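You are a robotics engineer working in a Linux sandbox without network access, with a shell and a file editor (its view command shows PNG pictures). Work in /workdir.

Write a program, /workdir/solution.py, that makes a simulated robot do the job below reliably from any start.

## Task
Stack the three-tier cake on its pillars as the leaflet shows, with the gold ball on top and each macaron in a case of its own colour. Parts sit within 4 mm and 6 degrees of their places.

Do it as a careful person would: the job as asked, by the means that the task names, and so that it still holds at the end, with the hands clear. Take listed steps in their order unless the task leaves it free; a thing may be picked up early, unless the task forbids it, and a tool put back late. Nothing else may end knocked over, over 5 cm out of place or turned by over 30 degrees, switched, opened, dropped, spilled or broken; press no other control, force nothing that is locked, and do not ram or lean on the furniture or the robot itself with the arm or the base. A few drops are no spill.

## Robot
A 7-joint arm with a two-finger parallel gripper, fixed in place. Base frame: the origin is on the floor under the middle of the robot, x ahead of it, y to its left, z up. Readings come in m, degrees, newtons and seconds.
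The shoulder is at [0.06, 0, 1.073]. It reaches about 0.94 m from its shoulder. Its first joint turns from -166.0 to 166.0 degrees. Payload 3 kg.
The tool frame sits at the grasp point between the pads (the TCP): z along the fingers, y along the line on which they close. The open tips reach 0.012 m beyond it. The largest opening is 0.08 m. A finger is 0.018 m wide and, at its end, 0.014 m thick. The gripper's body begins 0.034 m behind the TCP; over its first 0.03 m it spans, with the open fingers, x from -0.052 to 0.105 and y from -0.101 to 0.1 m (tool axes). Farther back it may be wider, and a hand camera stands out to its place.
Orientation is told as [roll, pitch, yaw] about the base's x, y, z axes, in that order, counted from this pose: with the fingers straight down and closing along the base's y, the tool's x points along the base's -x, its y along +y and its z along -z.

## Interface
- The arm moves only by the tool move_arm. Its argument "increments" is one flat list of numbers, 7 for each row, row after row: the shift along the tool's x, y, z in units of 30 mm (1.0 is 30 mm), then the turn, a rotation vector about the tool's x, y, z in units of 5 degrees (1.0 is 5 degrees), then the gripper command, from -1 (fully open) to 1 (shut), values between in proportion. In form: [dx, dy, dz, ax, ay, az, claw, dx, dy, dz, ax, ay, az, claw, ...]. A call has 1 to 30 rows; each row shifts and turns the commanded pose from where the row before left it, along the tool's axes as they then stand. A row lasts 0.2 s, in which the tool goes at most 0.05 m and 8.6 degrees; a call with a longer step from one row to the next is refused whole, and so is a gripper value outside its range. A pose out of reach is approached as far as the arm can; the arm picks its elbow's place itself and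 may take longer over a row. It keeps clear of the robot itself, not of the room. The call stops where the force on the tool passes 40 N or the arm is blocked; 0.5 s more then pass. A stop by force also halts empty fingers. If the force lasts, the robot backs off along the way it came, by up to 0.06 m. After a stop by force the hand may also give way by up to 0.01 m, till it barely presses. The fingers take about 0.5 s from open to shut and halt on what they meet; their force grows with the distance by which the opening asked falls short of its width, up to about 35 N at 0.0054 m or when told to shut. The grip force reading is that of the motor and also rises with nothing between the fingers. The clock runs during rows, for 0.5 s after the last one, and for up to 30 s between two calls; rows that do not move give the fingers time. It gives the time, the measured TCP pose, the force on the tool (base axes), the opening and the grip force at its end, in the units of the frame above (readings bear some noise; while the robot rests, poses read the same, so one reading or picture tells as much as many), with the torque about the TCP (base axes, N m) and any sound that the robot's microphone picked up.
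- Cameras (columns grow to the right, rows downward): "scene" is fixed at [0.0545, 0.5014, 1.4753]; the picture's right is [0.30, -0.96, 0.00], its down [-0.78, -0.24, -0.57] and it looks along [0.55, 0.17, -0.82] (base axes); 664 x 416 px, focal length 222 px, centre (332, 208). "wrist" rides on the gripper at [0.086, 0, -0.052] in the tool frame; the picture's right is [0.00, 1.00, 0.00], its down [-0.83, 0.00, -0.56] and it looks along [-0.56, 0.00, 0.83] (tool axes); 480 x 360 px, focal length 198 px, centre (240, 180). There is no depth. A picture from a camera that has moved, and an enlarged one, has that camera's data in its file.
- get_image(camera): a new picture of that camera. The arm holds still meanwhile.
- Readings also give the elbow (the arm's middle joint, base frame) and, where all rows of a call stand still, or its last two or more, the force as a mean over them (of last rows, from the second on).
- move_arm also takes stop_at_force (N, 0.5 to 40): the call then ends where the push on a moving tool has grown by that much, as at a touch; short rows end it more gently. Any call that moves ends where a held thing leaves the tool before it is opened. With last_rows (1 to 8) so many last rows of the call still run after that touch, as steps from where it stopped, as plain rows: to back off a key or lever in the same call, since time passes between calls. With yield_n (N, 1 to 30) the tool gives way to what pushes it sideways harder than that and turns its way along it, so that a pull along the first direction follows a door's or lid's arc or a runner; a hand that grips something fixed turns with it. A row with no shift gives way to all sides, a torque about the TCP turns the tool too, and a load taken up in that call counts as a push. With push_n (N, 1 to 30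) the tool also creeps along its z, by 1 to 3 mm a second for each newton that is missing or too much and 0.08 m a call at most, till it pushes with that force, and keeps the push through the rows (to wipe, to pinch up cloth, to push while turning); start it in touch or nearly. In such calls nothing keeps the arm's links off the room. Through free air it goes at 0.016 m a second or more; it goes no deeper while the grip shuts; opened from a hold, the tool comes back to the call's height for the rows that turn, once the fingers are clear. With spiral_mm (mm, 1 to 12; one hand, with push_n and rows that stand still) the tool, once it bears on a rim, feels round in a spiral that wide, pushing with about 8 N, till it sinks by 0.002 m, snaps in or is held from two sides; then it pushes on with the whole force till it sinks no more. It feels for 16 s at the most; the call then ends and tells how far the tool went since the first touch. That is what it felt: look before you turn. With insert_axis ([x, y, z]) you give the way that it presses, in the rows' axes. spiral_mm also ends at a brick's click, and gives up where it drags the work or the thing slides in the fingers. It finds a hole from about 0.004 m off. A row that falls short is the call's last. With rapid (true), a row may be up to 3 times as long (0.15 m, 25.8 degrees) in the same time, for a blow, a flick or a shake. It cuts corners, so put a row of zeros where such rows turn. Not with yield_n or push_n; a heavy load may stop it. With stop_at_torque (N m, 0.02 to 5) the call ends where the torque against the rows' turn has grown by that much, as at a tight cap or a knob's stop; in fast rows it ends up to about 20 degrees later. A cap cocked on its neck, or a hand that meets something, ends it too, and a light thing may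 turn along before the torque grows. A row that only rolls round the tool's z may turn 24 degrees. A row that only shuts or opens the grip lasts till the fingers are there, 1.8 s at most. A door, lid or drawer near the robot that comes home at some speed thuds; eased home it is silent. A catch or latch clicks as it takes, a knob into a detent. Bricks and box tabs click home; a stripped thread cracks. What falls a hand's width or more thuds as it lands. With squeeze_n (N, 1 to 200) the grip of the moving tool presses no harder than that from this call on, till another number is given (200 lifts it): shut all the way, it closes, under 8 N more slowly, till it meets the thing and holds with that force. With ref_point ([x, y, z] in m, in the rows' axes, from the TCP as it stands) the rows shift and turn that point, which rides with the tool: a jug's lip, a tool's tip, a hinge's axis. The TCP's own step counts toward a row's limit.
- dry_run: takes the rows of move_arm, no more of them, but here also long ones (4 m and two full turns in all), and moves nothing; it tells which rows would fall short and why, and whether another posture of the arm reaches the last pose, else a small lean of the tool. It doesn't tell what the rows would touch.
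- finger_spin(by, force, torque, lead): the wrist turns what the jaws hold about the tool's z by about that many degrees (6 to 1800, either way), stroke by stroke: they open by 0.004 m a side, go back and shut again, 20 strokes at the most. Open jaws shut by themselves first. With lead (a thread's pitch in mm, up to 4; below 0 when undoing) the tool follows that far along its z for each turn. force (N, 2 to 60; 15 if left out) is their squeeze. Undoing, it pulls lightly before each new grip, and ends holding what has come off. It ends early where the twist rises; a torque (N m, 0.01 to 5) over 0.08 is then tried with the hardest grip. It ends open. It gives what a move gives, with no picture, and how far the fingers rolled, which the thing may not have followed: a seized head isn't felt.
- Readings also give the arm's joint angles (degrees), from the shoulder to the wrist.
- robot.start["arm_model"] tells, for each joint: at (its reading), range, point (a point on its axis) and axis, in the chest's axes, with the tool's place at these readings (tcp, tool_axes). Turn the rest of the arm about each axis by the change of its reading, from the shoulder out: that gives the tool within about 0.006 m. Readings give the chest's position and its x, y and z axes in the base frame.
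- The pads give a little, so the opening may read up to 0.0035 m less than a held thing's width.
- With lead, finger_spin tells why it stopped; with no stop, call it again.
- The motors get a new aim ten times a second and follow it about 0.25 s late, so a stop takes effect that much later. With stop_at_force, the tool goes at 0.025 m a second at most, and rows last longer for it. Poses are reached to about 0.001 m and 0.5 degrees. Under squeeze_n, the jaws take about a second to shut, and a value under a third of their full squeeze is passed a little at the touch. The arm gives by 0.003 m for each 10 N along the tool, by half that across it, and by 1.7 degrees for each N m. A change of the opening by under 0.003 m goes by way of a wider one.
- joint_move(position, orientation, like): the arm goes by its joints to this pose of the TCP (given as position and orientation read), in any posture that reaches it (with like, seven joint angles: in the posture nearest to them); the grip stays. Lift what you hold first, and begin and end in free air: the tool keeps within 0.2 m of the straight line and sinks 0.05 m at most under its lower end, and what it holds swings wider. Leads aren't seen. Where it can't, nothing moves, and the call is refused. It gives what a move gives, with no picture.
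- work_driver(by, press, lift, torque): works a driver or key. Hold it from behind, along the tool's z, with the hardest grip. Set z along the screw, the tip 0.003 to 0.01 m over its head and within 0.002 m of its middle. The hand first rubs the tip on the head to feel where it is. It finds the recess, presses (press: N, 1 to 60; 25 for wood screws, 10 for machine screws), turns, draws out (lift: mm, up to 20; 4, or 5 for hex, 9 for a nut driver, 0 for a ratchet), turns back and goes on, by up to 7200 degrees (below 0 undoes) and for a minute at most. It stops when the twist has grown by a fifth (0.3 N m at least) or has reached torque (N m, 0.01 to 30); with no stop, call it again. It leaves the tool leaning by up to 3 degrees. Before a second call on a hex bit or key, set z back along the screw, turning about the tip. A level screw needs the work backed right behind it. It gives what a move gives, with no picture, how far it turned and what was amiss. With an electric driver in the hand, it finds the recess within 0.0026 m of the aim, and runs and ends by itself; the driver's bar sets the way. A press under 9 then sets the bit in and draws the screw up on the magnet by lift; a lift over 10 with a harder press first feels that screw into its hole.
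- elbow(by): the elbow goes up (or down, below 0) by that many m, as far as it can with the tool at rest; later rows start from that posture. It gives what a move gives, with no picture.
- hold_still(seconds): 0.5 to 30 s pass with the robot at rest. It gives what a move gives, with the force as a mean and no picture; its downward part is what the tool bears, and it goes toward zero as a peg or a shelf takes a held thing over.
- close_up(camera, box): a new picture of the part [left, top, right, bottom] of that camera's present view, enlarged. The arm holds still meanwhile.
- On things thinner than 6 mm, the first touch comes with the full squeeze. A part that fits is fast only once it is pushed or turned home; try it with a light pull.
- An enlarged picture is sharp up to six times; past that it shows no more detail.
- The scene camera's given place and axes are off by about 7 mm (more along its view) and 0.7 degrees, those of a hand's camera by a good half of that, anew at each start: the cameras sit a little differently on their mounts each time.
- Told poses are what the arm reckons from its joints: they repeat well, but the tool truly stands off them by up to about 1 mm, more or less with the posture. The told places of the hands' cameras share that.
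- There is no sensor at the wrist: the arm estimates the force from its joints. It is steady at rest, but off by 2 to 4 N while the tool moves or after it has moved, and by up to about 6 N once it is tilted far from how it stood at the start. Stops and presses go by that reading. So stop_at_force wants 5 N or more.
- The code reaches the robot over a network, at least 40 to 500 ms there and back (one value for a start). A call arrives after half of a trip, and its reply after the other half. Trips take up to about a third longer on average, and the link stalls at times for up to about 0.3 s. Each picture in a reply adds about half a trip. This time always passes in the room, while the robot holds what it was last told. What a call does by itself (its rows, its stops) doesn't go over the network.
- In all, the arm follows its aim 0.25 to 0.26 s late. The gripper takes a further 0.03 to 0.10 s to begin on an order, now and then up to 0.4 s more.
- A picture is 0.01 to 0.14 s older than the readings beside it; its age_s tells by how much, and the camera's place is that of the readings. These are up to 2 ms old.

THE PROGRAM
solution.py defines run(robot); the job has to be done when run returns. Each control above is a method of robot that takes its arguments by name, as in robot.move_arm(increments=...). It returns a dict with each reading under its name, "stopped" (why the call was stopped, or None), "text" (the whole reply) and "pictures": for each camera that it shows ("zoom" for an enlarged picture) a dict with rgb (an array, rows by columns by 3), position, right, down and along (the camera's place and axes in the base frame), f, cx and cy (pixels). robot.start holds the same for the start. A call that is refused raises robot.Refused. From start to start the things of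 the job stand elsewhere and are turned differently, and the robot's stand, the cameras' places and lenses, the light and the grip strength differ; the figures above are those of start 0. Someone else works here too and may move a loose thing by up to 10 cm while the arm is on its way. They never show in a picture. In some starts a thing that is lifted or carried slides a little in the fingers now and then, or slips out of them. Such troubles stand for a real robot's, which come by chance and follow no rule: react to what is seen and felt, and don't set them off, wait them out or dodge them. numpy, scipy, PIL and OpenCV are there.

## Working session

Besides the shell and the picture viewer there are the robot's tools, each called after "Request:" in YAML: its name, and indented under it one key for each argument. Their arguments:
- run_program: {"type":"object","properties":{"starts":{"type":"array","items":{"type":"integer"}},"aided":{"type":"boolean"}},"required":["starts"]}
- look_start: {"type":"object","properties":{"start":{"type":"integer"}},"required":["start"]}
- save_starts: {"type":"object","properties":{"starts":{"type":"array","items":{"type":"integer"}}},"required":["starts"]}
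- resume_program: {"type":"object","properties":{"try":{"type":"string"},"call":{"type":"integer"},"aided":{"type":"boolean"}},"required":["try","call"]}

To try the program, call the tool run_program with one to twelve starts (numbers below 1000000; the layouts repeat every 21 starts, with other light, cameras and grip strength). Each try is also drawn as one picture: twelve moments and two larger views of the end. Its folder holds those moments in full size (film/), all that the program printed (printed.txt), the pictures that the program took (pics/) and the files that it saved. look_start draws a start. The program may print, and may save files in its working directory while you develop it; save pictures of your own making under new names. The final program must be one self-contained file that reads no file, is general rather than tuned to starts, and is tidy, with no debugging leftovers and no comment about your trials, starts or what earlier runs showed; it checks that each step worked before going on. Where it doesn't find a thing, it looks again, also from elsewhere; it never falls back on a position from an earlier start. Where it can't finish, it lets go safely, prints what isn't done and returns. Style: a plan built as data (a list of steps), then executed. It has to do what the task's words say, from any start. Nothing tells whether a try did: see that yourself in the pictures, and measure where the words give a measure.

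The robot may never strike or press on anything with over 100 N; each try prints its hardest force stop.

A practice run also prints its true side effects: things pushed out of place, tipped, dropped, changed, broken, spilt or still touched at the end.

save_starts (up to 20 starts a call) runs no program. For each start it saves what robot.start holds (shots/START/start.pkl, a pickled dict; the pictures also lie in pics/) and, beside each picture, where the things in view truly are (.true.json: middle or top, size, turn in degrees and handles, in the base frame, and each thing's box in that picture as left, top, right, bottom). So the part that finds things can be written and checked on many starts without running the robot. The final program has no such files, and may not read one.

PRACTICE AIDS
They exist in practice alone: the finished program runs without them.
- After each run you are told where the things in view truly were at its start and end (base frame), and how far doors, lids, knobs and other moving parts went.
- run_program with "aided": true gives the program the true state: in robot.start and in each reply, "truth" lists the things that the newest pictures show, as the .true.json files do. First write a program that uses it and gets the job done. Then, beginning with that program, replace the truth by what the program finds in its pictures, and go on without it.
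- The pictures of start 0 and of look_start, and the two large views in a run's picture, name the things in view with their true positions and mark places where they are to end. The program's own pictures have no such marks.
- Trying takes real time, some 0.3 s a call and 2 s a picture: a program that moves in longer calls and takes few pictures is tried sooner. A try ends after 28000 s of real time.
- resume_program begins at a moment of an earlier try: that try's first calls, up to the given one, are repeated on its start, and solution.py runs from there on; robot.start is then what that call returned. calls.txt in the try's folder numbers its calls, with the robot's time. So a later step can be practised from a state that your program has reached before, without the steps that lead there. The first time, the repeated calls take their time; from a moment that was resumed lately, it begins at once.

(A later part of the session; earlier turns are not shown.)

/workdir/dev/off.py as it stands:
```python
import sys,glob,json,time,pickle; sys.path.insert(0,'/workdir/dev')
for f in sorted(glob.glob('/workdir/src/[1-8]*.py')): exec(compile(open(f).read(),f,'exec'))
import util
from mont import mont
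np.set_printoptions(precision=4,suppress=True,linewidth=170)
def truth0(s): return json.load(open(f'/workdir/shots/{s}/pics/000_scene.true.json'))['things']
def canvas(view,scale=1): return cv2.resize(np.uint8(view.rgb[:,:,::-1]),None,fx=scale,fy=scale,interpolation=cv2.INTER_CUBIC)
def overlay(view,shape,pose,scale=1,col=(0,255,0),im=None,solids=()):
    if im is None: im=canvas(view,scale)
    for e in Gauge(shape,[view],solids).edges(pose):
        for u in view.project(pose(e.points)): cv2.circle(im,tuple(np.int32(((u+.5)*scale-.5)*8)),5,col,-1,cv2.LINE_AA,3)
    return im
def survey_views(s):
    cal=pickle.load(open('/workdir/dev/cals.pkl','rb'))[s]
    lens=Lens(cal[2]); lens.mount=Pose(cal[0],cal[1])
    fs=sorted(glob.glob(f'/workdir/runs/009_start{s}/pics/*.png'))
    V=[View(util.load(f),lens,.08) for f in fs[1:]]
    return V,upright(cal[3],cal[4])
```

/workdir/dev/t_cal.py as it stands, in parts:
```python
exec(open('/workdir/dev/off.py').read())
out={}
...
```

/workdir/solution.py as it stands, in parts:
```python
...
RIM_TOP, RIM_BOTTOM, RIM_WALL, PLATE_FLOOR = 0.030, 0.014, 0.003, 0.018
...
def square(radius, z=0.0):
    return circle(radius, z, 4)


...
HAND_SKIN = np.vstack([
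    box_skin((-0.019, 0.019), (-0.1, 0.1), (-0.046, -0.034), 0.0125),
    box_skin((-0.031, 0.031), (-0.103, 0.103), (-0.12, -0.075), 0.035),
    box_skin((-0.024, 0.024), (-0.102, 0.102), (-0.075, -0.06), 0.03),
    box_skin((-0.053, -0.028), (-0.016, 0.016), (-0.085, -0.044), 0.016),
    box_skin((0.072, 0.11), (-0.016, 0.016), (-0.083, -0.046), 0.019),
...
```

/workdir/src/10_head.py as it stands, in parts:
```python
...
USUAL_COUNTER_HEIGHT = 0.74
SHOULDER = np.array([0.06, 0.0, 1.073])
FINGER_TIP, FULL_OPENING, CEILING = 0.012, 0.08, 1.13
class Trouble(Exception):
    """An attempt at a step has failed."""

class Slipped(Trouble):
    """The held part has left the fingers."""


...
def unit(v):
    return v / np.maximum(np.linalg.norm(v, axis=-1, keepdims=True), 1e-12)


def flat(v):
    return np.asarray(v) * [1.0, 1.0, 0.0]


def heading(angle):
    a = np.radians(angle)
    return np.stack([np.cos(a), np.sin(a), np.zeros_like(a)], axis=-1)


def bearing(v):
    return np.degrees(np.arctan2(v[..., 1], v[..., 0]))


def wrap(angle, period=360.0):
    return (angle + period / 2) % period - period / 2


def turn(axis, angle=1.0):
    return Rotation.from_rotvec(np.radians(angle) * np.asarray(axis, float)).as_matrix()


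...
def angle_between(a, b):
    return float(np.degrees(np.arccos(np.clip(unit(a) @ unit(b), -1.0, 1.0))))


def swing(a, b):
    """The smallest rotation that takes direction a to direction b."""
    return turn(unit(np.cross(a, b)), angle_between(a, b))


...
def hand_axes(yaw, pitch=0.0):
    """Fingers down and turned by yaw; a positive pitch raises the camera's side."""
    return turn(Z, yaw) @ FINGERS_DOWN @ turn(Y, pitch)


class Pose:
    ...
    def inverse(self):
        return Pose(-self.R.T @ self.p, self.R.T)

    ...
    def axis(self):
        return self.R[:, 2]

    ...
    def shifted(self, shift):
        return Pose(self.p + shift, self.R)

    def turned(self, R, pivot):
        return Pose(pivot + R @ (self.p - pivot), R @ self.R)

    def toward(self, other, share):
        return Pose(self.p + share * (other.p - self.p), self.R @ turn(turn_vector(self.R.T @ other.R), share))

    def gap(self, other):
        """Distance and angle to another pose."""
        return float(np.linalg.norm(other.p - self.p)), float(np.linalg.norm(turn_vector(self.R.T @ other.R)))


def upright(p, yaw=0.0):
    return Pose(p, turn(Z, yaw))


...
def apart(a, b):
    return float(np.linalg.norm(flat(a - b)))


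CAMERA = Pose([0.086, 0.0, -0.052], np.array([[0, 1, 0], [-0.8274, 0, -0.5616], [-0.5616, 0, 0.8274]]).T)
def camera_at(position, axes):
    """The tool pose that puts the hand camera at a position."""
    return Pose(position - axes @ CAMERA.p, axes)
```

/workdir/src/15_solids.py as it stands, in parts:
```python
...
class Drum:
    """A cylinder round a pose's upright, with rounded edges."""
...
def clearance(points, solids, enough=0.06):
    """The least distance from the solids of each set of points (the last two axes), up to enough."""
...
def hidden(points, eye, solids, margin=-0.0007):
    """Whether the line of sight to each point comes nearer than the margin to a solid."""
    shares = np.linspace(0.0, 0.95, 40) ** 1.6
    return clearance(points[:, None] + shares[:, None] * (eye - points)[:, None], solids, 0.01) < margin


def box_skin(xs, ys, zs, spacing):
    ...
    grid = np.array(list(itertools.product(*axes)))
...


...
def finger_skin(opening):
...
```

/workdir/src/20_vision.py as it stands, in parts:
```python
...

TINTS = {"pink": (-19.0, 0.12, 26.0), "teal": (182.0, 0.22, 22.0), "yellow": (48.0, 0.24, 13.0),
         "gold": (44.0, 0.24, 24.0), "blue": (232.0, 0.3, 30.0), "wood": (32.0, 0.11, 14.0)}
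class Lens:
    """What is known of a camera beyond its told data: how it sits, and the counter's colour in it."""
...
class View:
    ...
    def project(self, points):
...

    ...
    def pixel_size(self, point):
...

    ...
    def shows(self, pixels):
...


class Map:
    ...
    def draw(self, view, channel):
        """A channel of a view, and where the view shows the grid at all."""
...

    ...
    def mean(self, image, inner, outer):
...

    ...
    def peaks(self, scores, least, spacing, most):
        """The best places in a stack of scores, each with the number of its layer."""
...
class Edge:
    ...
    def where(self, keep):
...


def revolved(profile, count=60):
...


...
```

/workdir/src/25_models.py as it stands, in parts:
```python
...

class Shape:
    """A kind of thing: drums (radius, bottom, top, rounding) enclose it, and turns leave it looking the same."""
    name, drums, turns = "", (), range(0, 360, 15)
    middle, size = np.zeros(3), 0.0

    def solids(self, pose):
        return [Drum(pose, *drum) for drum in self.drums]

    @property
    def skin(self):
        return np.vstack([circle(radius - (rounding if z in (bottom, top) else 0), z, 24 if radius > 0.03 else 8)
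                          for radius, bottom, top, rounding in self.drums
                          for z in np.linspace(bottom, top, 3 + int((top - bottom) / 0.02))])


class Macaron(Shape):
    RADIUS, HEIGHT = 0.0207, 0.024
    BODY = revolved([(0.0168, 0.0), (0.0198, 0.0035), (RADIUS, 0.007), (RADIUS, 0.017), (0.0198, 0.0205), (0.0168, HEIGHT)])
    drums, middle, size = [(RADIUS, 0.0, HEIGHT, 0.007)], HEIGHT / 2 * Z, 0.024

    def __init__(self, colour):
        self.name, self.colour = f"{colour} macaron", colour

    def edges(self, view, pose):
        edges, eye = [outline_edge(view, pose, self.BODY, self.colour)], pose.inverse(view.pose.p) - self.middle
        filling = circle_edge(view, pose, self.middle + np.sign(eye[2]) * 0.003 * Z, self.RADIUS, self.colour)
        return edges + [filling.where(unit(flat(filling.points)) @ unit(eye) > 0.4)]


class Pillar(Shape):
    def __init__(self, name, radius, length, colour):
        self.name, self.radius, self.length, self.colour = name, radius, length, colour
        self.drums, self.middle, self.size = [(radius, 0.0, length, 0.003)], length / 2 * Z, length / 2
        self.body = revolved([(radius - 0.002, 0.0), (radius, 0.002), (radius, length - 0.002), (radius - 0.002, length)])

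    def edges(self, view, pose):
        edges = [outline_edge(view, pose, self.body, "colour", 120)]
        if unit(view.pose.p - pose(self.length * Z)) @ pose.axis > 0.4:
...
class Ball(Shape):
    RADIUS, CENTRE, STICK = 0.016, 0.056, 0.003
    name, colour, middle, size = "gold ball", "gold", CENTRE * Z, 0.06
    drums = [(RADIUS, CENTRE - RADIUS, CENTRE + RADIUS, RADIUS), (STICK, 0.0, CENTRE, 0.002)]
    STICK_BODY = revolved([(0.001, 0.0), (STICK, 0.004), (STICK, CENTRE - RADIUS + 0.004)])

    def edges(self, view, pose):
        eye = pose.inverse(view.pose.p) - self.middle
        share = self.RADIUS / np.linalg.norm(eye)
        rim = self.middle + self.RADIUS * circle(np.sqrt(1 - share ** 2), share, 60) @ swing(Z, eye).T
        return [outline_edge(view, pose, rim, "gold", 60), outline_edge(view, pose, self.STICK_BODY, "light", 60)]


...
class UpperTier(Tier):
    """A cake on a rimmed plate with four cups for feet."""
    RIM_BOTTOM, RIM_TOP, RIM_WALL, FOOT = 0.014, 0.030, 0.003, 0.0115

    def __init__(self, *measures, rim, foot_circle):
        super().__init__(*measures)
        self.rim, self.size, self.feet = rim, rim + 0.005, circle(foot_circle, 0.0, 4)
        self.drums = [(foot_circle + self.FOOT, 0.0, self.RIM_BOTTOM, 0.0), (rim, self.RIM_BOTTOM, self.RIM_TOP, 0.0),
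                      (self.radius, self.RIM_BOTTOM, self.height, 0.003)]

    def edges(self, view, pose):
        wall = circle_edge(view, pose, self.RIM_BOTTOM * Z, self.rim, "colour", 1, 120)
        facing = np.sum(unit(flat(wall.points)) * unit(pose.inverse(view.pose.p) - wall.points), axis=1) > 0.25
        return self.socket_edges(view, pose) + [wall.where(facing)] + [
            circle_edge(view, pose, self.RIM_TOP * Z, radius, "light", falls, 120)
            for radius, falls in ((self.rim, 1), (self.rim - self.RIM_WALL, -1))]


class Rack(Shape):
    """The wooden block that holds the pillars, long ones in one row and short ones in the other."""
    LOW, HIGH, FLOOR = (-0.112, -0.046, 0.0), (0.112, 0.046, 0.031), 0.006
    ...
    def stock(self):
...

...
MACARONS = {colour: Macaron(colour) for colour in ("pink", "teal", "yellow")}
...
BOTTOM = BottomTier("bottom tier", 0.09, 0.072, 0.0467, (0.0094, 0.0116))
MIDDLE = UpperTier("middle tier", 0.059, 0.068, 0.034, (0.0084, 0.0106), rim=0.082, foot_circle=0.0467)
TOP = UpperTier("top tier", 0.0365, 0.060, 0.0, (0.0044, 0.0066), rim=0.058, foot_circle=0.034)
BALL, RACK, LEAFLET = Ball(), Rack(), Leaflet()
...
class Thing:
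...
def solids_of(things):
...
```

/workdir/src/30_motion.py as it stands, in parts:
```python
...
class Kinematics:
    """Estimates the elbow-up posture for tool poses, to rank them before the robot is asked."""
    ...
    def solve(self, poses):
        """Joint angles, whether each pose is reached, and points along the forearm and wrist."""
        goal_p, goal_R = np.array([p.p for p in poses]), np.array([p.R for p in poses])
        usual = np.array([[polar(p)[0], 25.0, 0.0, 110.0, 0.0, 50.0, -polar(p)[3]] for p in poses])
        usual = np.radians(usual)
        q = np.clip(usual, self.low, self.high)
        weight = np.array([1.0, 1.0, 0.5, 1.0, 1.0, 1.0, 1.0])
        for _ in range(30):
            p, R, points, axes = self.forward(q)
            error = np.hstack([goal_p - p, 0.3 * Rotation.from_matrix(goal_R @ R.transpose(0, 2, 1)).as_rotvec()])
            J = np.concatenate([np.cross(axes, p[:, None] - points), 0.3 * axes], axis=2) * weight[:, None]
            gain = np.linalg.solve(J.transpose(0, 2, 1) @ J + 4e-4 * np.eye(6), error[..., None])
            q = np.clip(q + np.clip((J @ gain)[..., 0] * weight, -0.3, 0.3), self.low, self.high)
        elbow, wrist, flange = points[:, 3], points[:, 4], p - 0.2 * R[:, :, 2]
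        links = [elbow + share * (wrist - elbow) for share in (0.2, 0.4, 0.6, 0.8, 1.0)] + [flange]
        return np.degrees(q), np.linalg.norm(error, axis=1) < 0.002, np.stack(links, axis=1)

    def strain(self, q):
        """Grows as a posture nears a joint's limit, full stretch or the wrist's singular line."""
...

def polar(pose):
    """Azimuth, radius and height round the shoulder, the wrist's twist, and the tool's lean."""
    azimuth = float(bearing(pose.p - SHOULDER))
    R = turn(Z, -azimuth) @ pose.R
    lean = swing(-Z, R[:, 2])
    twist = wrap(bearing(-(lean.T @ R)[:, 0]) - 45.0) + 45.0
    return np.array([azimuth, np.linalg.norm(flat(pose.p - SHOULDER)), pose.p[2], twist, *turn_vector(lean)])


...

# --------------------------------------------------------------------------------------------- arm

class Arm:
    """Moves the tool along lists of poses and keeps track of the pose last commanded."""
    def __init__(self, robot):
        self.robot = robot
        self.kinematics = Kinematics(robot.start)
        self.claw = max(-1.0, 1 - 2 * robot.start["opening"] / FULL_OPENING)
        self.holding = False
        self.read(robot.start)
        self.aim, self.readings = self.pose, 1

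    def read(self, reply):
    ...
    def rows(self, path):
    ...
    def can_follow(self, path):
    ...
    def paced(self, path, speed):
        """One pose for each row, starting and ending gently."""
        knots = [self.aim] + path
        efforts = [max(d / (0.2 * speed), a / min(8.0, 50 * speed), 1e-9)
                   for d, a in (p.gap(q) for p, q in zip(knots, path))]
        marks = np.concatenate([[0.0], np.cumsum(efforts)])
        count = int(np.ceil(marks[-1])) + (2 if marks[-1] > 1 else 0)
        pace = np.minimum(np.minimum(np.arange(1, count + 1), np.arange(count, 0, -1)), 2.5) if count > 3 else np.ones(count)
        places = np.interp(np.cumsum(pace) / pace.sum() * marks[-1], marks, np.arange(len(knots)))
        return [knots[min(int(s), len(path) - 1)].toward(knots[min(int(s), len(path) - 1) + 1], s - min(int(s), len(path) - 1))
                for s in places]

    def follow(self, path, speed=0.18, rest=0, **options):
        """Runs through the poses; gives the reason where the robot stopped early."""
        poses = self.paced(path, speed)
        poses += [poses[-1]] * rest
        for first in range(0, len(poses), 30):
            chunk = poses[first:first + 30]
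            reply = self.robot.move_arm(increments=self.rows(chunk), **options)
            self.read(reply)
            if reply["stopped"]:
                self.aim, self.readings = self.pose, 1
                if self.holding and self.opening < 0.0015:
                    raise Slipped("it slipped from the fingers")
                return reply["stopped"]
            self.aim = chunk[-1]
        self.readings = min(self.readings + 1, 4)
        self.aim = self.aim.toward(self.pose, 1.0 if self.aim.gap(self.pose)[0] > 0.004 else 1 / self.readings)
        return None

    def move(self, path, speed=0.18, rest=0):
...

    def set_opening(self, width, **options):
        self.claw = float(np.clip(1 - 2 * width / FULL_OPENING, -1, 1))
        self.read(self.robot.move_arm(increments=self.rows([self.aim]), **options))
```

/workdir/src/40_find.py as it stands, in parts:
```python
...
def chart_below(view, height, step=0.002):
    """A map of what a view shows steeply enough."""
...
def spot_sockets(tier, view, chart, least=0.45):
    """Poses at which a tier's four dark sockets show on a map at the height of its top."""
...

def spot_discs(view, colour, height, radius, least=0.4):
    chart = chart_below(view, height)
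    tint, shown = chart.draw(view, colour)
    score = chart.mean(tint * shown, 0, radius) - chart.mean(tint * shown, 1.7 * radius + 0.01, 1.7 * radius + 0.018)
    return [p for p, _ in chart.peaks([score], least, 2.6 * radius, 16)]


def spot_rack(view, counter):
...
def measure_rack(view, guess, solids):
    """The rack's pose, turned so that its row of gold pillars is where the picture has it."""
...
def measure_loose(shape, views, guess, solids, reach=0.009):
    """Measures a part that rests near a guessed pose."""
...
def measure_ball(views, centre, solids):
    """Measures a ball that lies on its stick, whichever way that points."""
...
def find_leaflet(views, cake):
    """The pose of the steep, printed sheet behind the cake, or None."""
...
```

View /tmp/m.png

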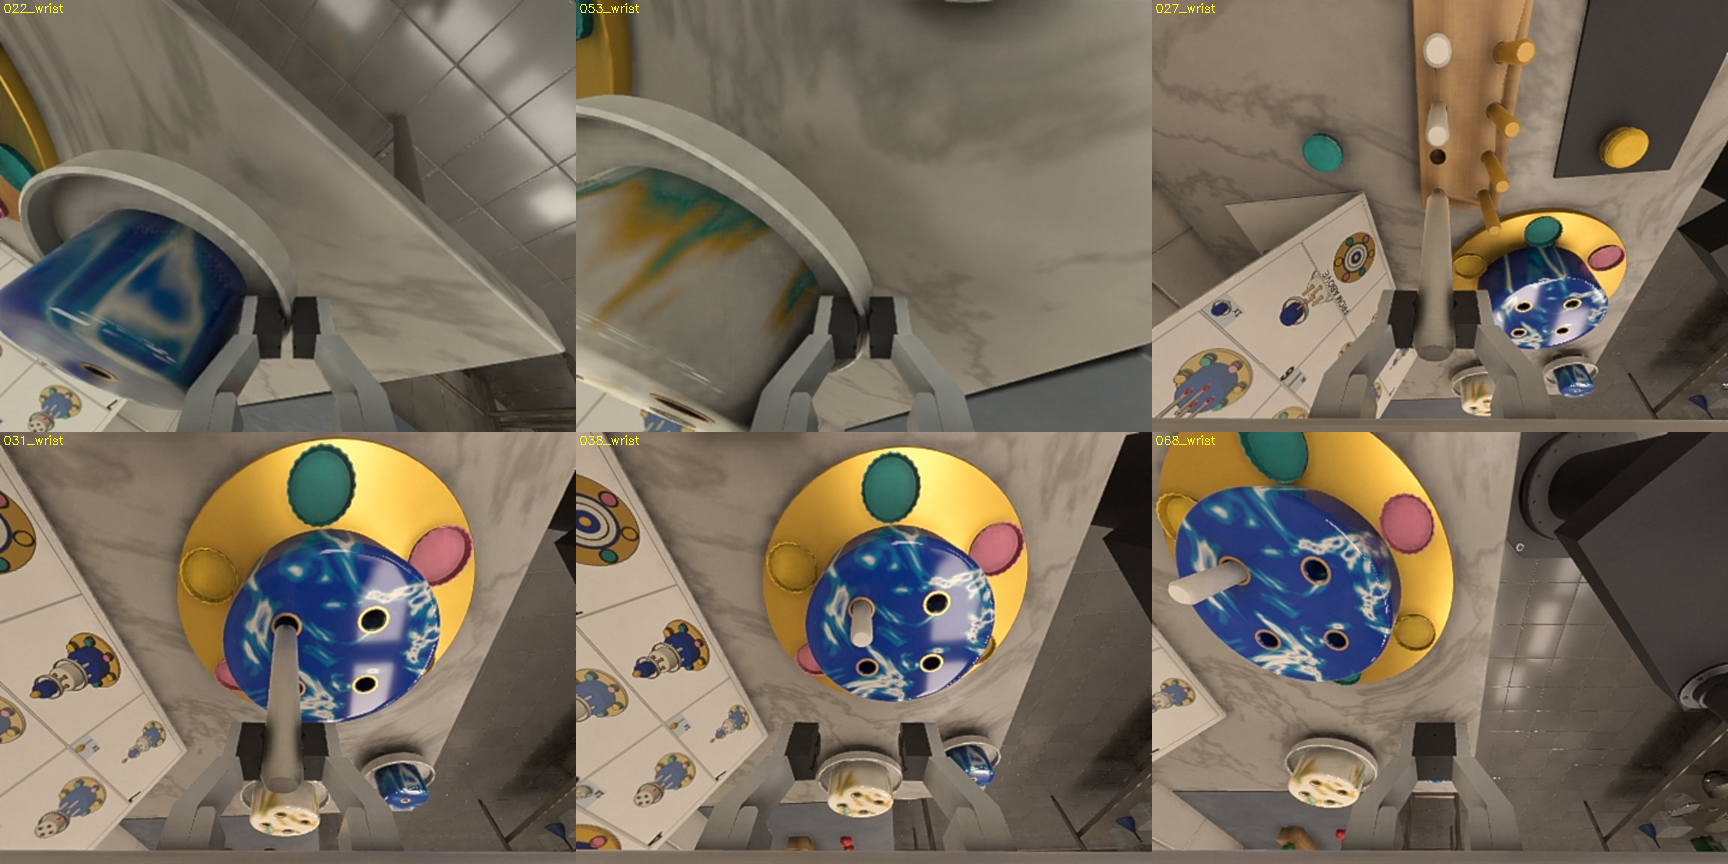

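```bash
cd /workdir; python3 - <<'E'
p='/workdir/src/20_vision.py'; s=open(p).read()
s=s.replace('"pink": (-19.0, 0.12, 26.0)','"pink": (-19.0, 0.12, 19.0)')
open(p,'w').write(s)

p='/workdir/src/30_motion.py'; s=open(p).read()
a=s.index("def polar("); b=s.index("# --------------------------------------------------------------------------------------------- arm")
s=s[:a]+'''def azimuth(point):
    return float(bearing(point - SHOULDER))


def twist(pose):
    """The hand's turn against the line from the shoulder, within the wrist's range."""
    upright_axes = swing(pose.axis, -Z) @ pose.R
    return wrap(bearing(-upright_axes[:, 0]) - azimuth(pose.p) - 45.0) + 45.0


def line(start, goal, step=0.02):
    """Poses on a straight way on which the wrist doesn't wind past its limits and a load stays level."""
    yaw = azimuth(goal.p) + twist(goal) - azimuth(start.p) - twist(start)
    unwound = Pose(goal.p, turn(Z, -yaw) @ goal.R)
    distance, angle = start.gap(unwound)
    count = max(1, int(np.ceil(max(distance / step, max(angle, abs(yaw)) / 10))))
    poses = [start.toward(unwound, k / count) for k in range(1, count + 1)]
    return [pose.turned(turn(Z, yaw * k / count), pose.p) for k, pose in enumerate(poses, 1)]


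'''+s[b:]
s=s.replace('''        usual = np.array([[polar(p)[0], 25.0, 0.0, 110.0, 0.0, 50.0, -polar(p)[3]] for p in poses])
        usual = np.radians(usual)
''','''        usual = np.radians([[azimuth(pose.p), 25.0, 0.0, 110.0, 0.0, 50.0, -twist(pose)] for pose in poses])
''')
s=s.replace("        self.holding = False\n","        self.held_width = 0.0\n")
a=s.index("        return [knots[min(int(s)"); b=s.index("    def follow")
s=s[:a]+'''        legs = np.minimum(places.astype(int), len(path) - 1)
        return [knots[leg].toward(knots[leg + 1], place - leg) for leg, place in zip(legs, places)]

'''+s[b:]
s=s.replace('''            self.read(reply)
            if reply["stopped"]:
                self.aim, self.readings = self.pose, 1
                if self.holding and self.opening < 0.0015:
                    raise Slipped("it slipped from the fingers")
                return reply["stopped"]
            self.aim = chunk[-1]
''','''            self.read(reply)
            self.aim, self.readings = (self.pose, 1) if reply["stopped"] else (chunk[-1], self.readings)
            if self.opening < 0.4 * self.held_width:
                raise Slipped("it slipped from the fingers")
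            if reply["stopped"]:
                return reply["stopped"]
''')
s=s.replace('''    def set_opening(self, width, **options):
        self.claw = float(np.clip(1 - 2 * width / FULL_OPENING, -1, 1))
        self.read(self.robot.move_arm(increments=self.rows([self.aim]), **options))
''','''    def set_opening(self, width, shift=np.zeros(3), **options):
        self.claw = float(np.clip(1 - 2 * width / FULL_OPENING, -1, 1))
        self.read(self.robot.move_arm(increments=self.rows([self.aim.shifted(shift)]), **options))
        self.aim = self.aim.shifted(shift)
''')
open(p,'w').write(s)

p='/workdir/src/25_models.py'; s=open(p).read()
s=s.replace('''class Shape:
    """A kind of thing: drums (radius, bottom, top, rounding) enclose it, and turns leave it looking the same."""
    name, drums, turns = "", (), range(0, 360, 15)
    middle, size = np.zeros(3), 0.0
''','''def pinch(height, pitch, depth=0.003):
    """The hand in a part's frame, with the pads' middle on the part's axis."""
    axes = hand_axes(0.0, pitch)
    return Pose(height * Z - depth * axes[:, 2], axes)


class Shape:
    """A kind of thing.

    Drums (radius, bottom, top, rounding) enclose it, and turns about its axis leave it the same. A part is
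    approached at an opening, held by one of its grips across its width, and may then be off by its play.
    """
    name, drums, turns = "", (), range(0, 360, 15)
    middle, size = np.zeros(3), 0.0
    grips, opening, width, squeeze = (), FULL_OPENING, 0.0, 200
    play, speed = (2, 1, 4, 1.5, 6, 1.5), 0.18
''')
s=s.replace('''    drums, middle, size = [(RADIUS, 0.0, HEIGHT, 0.007)], HEIGHT / 2 * Z, 0.024
''','''    drums, middle, size = [(RADIUS, 0.0, HEIGHT, 0.007)], HEIGHT / 2 * Z, 0.024
    grips = [pinch(0.0075 + 0.0127 * np.cos(np.radians(45 - abs(pitch))), pitch) for pitch in range(-50, 51, 10)]
    opening, width, squeeze = 0.058, 2 * RADIUS, 12
''')
s=s.replace('''        return edges + [filling.where(unit(flat(filling.points)) @ unit(eye) > 0.4)]''','''        sharp = view.pixel_size(pose.p) < 0.001
        return edges + [filling.where(sharp & (unit(flat(filling.points)) @ unit(eye) > 0.4))]''')
s=s.replace('''length - 0.002), (radius - 0.002, length)])
''','''length - 0.002), (radius - 0.002, length)])
        self.grips = [pinch(length - 0.019 + abs(pitch) * 1e-4, pitch) for pitch in (0, -15, 15, -25, 25, -35, -45, -55, -65)]
        self.opening, self.width, self.squeeze = 2 * radius + 0.016, 2 * radius, 25
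''')
s=s.replace('''    STICK_BODY = revolved([(0.001, 0.0), (STICK, 0.004), (STICK, CENTRE - RADIUS + 0.004)])
''','''    STICK_BODY = revolved([(0.001, 0.0), (STICK, 0.004), (STICK, CENTRE - RADIUS + 0.004)])
    grips = [pinch(0.056, pitch, 0.005) for pitch in range(0, -91, -10)]
    opening, width, squeeze, play = 0.05, 2 * RADIUS, 15, (2, 1, 3, 4, 8, 4)
''')
s=s.replace('''                      (self.radius, self.RIM_BOTTOM, self.height, 0.003)]

    def edges(self, view, pose):
''','''                      (self.radius, self.RIM_BOTTOM, self.height, 0.003)]
        self.cake = revolved([(self.radius, self.FLOOR), (self.radius, self.height - 0.003), (self.radius - 0.003, self.height)], 90)
        self.grips = [upright(np.zeros(3), yaw) @ self.rim_grip(side) for yaw in range(0, 90, 15) for side in (0, 180)]

    def rim_grip(self, side):
        """The open hand astride the rim, leaning outward so that the inner finger clears the cake."""
        axes = turn(X, -self.LEAN) @ hand_axes(side)
        inner_edge = np.array([0.0, self.rim - self.RIM_WALL, self.RIM_TOP])
        return Pose(inner_edge + (self.opening / 2 - 0.0016) * np.cross(axes[:, 2], -X) - 0.003 * axes[:, 2], axes)

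    def edges(self, view, pose):
''')
s=s.replace('''    RIM_BOTTOM, RIM_TOP, RIM_WALL, FOOT = 0.014, 0.030, 0.003, 0.0115
''','''    RIM_BOTTOM, FLOOR, RIM_TOP, RIM_WALL, FOOT, LEAN = 0.014, 0.018, 0.030, 0.003, 0.0115, 18.0
    opening, width, speed = 0.012, 0.004, 0.12
''')
s=s.replace('''            for radius, falls in ((self.rim, 1), (self.rim - self.RIM_WALL, -1))]''','''            for radius, falls in ((self.rim, 1), (self.rim - self.RIM_WALL, -1))]''')
open(p,'w').write(s)

p='/workdir/src/40_find.py'; s=open(p).read()
s=s.replace('''def spot_discs(view, colour, height, radius, least=0.4):
    chart = chart_below(view, height)
    tint, shown = chart.draw(view, colour)
    score = chart.mean(tint * shown, 0, radius) - chart.mean(tint * shown, 1.7 * radius + 0.01, 1.7 * radius + 0.018)
    return [p for p, _ in chart.peaks([score], least, 2.6 * radius, 16)]
''','''def spot_discs(view, colour, height, radius, cake):
    """Where patches of a colour and size lie off the cake board."""
    chart = chart_below(view, height)
    tint = np.prod(chart.draw(view, colour), axis=0) * (np.linalg.norm(flat(chart.points - cake.p), axis=2) > BOTTOM.BOARD + 0.004)
    score = chart.mean(tint, 0, radius) - 2.4 * chart.mean(tint, 1.7 * radius + 0.01, 1.7 * radius + 0.018)
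    return [p for p, _ in chart.peaks([score], 0.3, 2.6 * radius, 16)]
''')
open(p,'w').write(s)
E
cat > src/50_scene.py <<'E'

# ------------------------------------------------------------------------------------------- scene

class Scene:
    """What stands where. The first of the built and of the racked things carries the others."""

    def __init__(self, start):
        self.counter = USUAL_COUNTER_HEIGHT
        self.fixtures = [Drum(Pose(start["pictures"]["scene"]["position"]), 0.05, -0.02, 0.3)]
        self.built, self.racked, self.loose = [], [], []

    @property
    def cake(self):
        return self.built[0].pose

    def tier(self, shape):
        return next(thing for thing in self.built if thing.shape is shape)

    def solids(self, without=None):
        return self.fixtures + solids_of(thing for thing in self.built + self.racked + self.loose if thing is not without)

    def parts(self, shape):
        return [thing for thing in self.racked + self.loose if thing.shape is shape]

    def forget(self, thing):
        for group in (self.built, self.racked, self.loose):
            if thing in group:
                group.remove(thing)

    @staticmethod
    def carry(group, pose):
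        change = pose @ group[0].pose.inverse
        for thing in group:
            thing.pose = change @ thing.pose

    def note_rack(self, view):
        solids = self.fixtures + solids_of(self.built)
        for guess in spot_rack(view, self.counter):
            corners = guess(box_skin(*zip(RACK.LOW, RACK.HIGH), 1.0))
            if view.shows(view.project(corners)).all() and apart(guess.p, self.cake.p) > BOTTOM.BOARD + 0.03:
                pose, support = measure_rack(view, guess, solids)
                if support > 0.5 and self.racked:
                    self.carry(self.racked, pose)
                elif support > 0.5:
                    self.racked = [Thing(RACK, pose)] + [Thing(shape, pose @ place) for shape, place in RACK.stock()]

    def sightings(self, view):
        """The parts on the counter that a view shows."""
        solids = self.fixtures + solids_of(self.built + self.racked)

        def free(point):
            return apart(point, SHOULDER) < 0.98 and not hidden(point[None], view.pose.p, solids, 0.005)[0]

        def spots(colour, height, radius):
            return [flat(p) + self.counter * Z for p in spot_discs(view, colour, self.counter + height, radius, self.cake) if free(p)]

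        found = [(MIDDLE, *measure_loose(MIDDLE, [view], pose, solids), 0.33)
                 for pose in spot_sockets(MIDDLE, view, chart_below(view, self.counter + MIDDLE.height)) if free(pose(MIDDLE.middle))]
        found += [(TOP, *measure_loose(TOP, [view], upright(p), solids, 0.015), 0.45) for p in spots("blue", 0.05, 0.03)]
        for colour, shape in MACARONS.items():
            found += [(shape, *measure_loose(shape, [view], upright(p), solids), 0.6) for p in spots(colour, 0.018, 0.013)]
        found += [(BALL, *measure_ball([view], p + BALL.RADIUS * Z, solids), 0.7) for p in spots("gold", BALL.RADIUS, 0.011)]
        things = []
        for shape, pose, support, least in sorted(found, key=lambda entry: entry[3] - entry[2]):
            if support > least and clearance(pose(shape.middle[None]), solids_of(things)) > 0.006:
                things.append(Thing(shape, pose))
        return things

    def note(self, view):
        """Brings the loose things and the rack up to date with a view."""
        self.note_rack(view)
        seen = self.sightings(view)

        def still_there(thing):
            points = thing.pose(thing.shape.skin)
            in_plain_view = (angle_between(view.pose.p - thing.middle, Z) < 40 and view.shows(view.project(points)).all()
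                             and not hidden(points, view.pose.p, self.solids(thing), 0.0).any())
            return not in_plain_view and all(apart(thing.middle, other.middle) > 0.025 for other in seen)

        self.loose = seen + [thing for thing in self.loose if still_there(thing)]

E
cat > src/60_hand.py <<'E'

# -------------------------------------------------------------------------------------------- hand

class Hand:
    """Plans and makes the moves of the hand, its camera and what it holds, clear of the scene."""

    def __init__(self, robot, scene):
        self.robot, self.scene, self.arm = robot, scene, Arm(robot)
        self.lens = Lens(np.median(robot.start["pictures"]["wrist"]["rgb"].reshape(-1, 3), axis=0))
        self.held = None

    @property
    def load(self):
        """The held part where it is now; its pose in self.held is in the tool's frame."""
        return Thing(self.held.shape, self.arm.pose @ self.held.pose)

    def skin(self):
        load = [self.held.pose(self.held.shape.skin)] if self.held else []
        return np.vstack([HAND_SKIN, finger_skin(self.arm.opening)] + load)

    def room(self, poses, skin, solids, floor=0.0):
        points = np.array([pose(skin) for pose in poses])
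        return np.minimum(clearance(points, solids), points[..., 2].min(axis=1) - self.scene.counter - floor)

    def effort(self, poses, solids):
        """How awkward each pose is for the arm; infinite where it is out of reach or a link would hit something."""
        q, reached, links = self.arm.kinematics.solve(poses)
        gaps = np.minimum(clearance(links, solids, 0.12), links[..., 2].min(axis=1) - self.scene.counter)
        return np.where(reached & (gaps > Kinematics.LINK_RADIUS + 0.008), self.arm.kinematics.strain(q), np.inf)

    def rate(self, poses, opening, solids):
        """The cost of working in each pose with the fingers at an opening."""
        body, fingers = self.room(poses, HAND_SKIN, solids), self.room(poses, finger_skin(opening), solids)
        costs = np.where((body > 0.003) & (fingers > 0.001), 0.0, np.inf)
        clear = np.flatnonzero(np.isfinite(costs))
        if len(clear):
            costs[clear] += self.effort([poses[k] for k in clear], solids)
        leans = np.array([angle_between(pose.axis, -Z) for pose in poses])
        return (costs + 3 * np.square(np.maximum(1 - body / 0.025, 0)) + 3 * np.square(np.maximum(1 - fingers / 0.008, 0))
                + np.square(leans / 45))

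    def detour(self, poses):
        here = self.arm.aim
        return np.array([np.linalg.norm(pose.p - here.p) / 0.5 + abs(twist(pose) - twist(here)) / 300 for pose in poses])

    def routes(self, goal):
        """Ways up, across and down that clear the scene, the lowest first."""
        start, skin, solids = self.arm.aim, self.skin(), self.scene.solids()
        ends = np.minimum(self.room([start, goal], skin, solids), 0.02) - 0.003
        direct = line(start, goal)
        distance, angle = start.gap(goal)
        floor, least = (0.0, ends.min()) if distance < 0.03 and angle < 15 else (0.03, 0.02)
        if self.room(direct, skin, solids, floor).min() > least:
            yield direct
        for height, pull in itertools.product(np.arange(min(start.p[2], goal.p[2]), CEILING + 0.02, 0.02), (0.0, 0.08, 0.18)):
            a, b = (end.shifted(max(height - end.p[2], 0) * Z - pull * unit(flat(end.p - SHOULDER))
                                * (apart(end.p, SHOULDER) > 0.45 + pull / 2)) for end in (start, goal))
            legs = line(start, a), line(a, b), line(b, goal)
            if (self.room([a] + legs[1], skin, solids, 0.03).min() > 0.02
                    and all(self.room(leg, skin, solids).min() > end for leg, end in zip(legs[::2], ends))):
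                yield legs[0] + legs[1] + legs[2]

    def travel(self, goal):
        speed, solids = self.held.shape.speed if self.held else Shape.speed, self.scene.solids()
        plausible = (path for path in self.routes(goal) if np.isfinite(self.effort(path[::-2], solids)).all())
        for path in itertools.islice(plausible, 4):
            if self.arm.can_follow(path):
                return self.arm.move(path, speed, rest=2)
        raise Trouble("there is no clear way to the next pose")

    def picture(self):
        return View(self.robot.get_image(camera="wrist")["pictures"]["wrist"], self.lens, self.arm.opening)

    def close_up(self, *things):
        """An enlarged picture of the part of the view that holds the things."""
        camera = self.arm.pose @ CAMERA @ self.lens.mount
        whole = self.robot.start["pictures"]["wrist"]
        size = np.array(whole["rgb"].shape[1::-1])
        local = camera.inverse(np.vstack([thing.pose(thing.shape.skin) for thing in things]))
        pixels = np.clip(size / 2 + whole["f"] * local[:, :2] / np.maximum(local[:, 2:], 0.01), 0, size)
        margin = 0.014 * whole["f"] / max(np.median(local[:, 2]), 0.12)
        half = size / 2 * np.clip(((np.ptp(pixels, axis=0) + 2 * margin) / size).max(), 1 / 6, 1)
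        centre = np.clip((pixels.min(axis=0) + pixels.max(axis=0)) / 2, half, size - half)
        reply = self.robot.close_up(camera="wrist", box=[int(round(v)) for v in (*(centre - half), *(centre + half))])
        return View(reply["pictures"]["zoom"], self.lens, self.arm.opening)

    def look_at(self, thing, distance=0.22, slant=18.0, avoid=None):
        """Brings the camera to where it has a free view of a thing, if asked from another side than before."""
        point, solids, poses, costs = thing.middle, self.scene.solids(), [], []
        for spin, off_axis, steeper, farther in itertools.product(range(-90, 200, 30), (12, 26, 42), (-12, 0, 14), (1.0, 1.35)):
            yaw, angle = azimuth(point) + spin, slant + steeper
            back = np.cos(np.radians(angle)) * Z - np.sin(np.radians(angle)) * heading(yaw)
            poses.append(camera_at(point + distance * farther * back, hand_axes(yaw, off_axis - angle)))
            costs.append(abs(steeper) / 40 + farther + abs(off_axis - 26) / 50
                         + (2 * (angle_between(back, avoid - point) < 15) if avoid is not None else 0))
        costs = np.array(costs) + self.detour(poses)
        costs[(self.room(poses, self.skin(), solids, 0.03) < 0.025) | (np.array([pose.p[2] for pose in poses]) > CEILING)] = np.inf
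        order = [k for k in np.argsort(costs) if np.isfinite(costs[k])]
        marks, others = thing.pose(thing.shape.skin[::3]), self.scene.solids(thing)
        if order:
            costs[order] += self.effort([poses[k] for k in order], solids)
        order = [k for k in np.argsort(costs)[:60] if np.isfinite(costs[k])]
        for k in order:
            costs[k] += 6 * hidden(marks, poses[k](CAMERA.p), others).mean()
        self.travel_to_any([poses[k] for k in sorted(order, key=costs.__getitem__)[:5]])

    def travel_to_any(self, goals):
        for goal in goals:
            try:
                return self.travel(goal)
            except NoWay:
                continue
        raise NoWay("there is no clear way to the next pose")

E
sed -i 's/        raise Trouble("there is no clear way to the next pose")/        raise NoWay("there is no clear way to the next pose")/' src/60_hand.py
python3 - <<'E'
p='/workdir/src/10_head.py'; s=open(p).read()
s=s.replace('''class Slipped(Trouble):''','''class NoWay(Trouble):
    """The arm can't get to a pose."""


class Slipped(Trouble):''')
open(p,'w').write(s)
E
cat > /tmp/d.py <<'E'
exec(open('/workdir/dev/off.py').read())
for s in (0,1,3,4,5,6,7,8):
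    V,cake=survey_views(s); T=truth0(s)
    sc=Scene(pickle.load(open(f'shots/{s}/start.pkl','rb'))); sc.counter=cake.p[2]; sc.built=[Thing(BOTTOM,cake)]
    sc.fixtures+=LEAFLET.solids(find_leaflet([V[1],V[2],V[4],V[6],V[8]],cake)); t=time.time()
    for k in (2,4,6,8): sc.note(V[k])
    def err(th):
        c=[np.array(x['centre']) for x in T if th.shape.name.replace('gold','chocolate') in x['name']]
        return round(min([apart(th.pose(.036*Z) if th.shape is BALL else th.middle,q) for q in c]+[.999])*1e3)
    print(s,round(time.time()-t,1),sorted((th.shape.name[:4],err(th)) for th in sc.loose),[err(th) for th in sc.racked[1:]], sc.fixtures[0].centre)
print(MIDDLE.grips[0].p,MIDDLE.grips[0].R,MIDDLE.grips[1].p)
E
python3 /tmp/d.py
```

```text
0 9.5 [('gold', 1), ('midd', 1), ('pink', 1), ('pink', 106), ('teal', 0), ('teal', 2), ('top ', 2), ('yell', 1)] [3, 3, 3, 3, 3, 3, 3, 2] [0.0545 0.5014 1.6153]
1 6.4 [('gold', 1), ('midd', 5), ('pink', 90), ('teal', 2), ('teal', 2), ('top ', 3), ('yell', 1), ('yell', 2)] [1, 1, 1, 1, 0, 1, 1, 1] [0.219  0.4993 1.6139]
3 8.5 [('gold', 1), ('midd', 2), ('pink', 1), ('pink', 143), ('teal', 1), ('teal', 3), ('top ', 0), ('yell', 3)] [2, 2, 2, 1, 2, 2, 3, 3] [ 0.4002 -0.6421  1.4599]
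4 10.4 [('gold', 1), ('midd', 4), ('pink', 4), ('pink', 243), ('teal', 1), ('top ', 4), ('yell', 1), ('yell', 2)] [2, 2, 2, 1, 2, 2, 1, 1] [ 0.2201 -0.4947  1.6159]
5 11.6 [('gold', 1), ('midd', 2), ('pink', 0), ('pink', 237), ('teal', 1), ('teal', 1), ('top ', 1), ('yell', 0), ('yell', 1)] [2, 2, 3, 2, 2, 3, 2, 2] [ 0.4032 -0.4945  1.6169]
6 9.5 [('gold', 2), ('midd', 1), ('pink', 1), ('pink', 276), ('teal', 1), ('top ', 1), ('yell', 0), ('yell', 1)] [3, 3, 3, 3, 3, 3, 2, 2] [ 0.4031 -0.4952  1.6162]
7 10.6 [('gold', 1), ('midd', 3), ('pink', 4), ('pink', 300), ('teal', 3), ('top ', 4), ('yell', 2)] [3, 2, 2, 2, 3, 3, 3, 3] [ 0.4047 -0.645   1.4576]
8 8.0 [('gold', 1), ('midd', 1), ('pink', 3), ('pink', 214), ('teal', 1), ('teal', 1), ('top ', 1), ('yell', 1), ('yell', 166)] [4, 3, 3, 3, 4, 3, 3, 3] [0.3995 0.4977 1.6142]
[0.     0.0841 0.0315] [[-1.      0.      0.    ]
 [ 0.      0.9511 -0.309 ]
 [ 0.     -0.309  -0.9511]] [0.     0.0841 0.0315]
```

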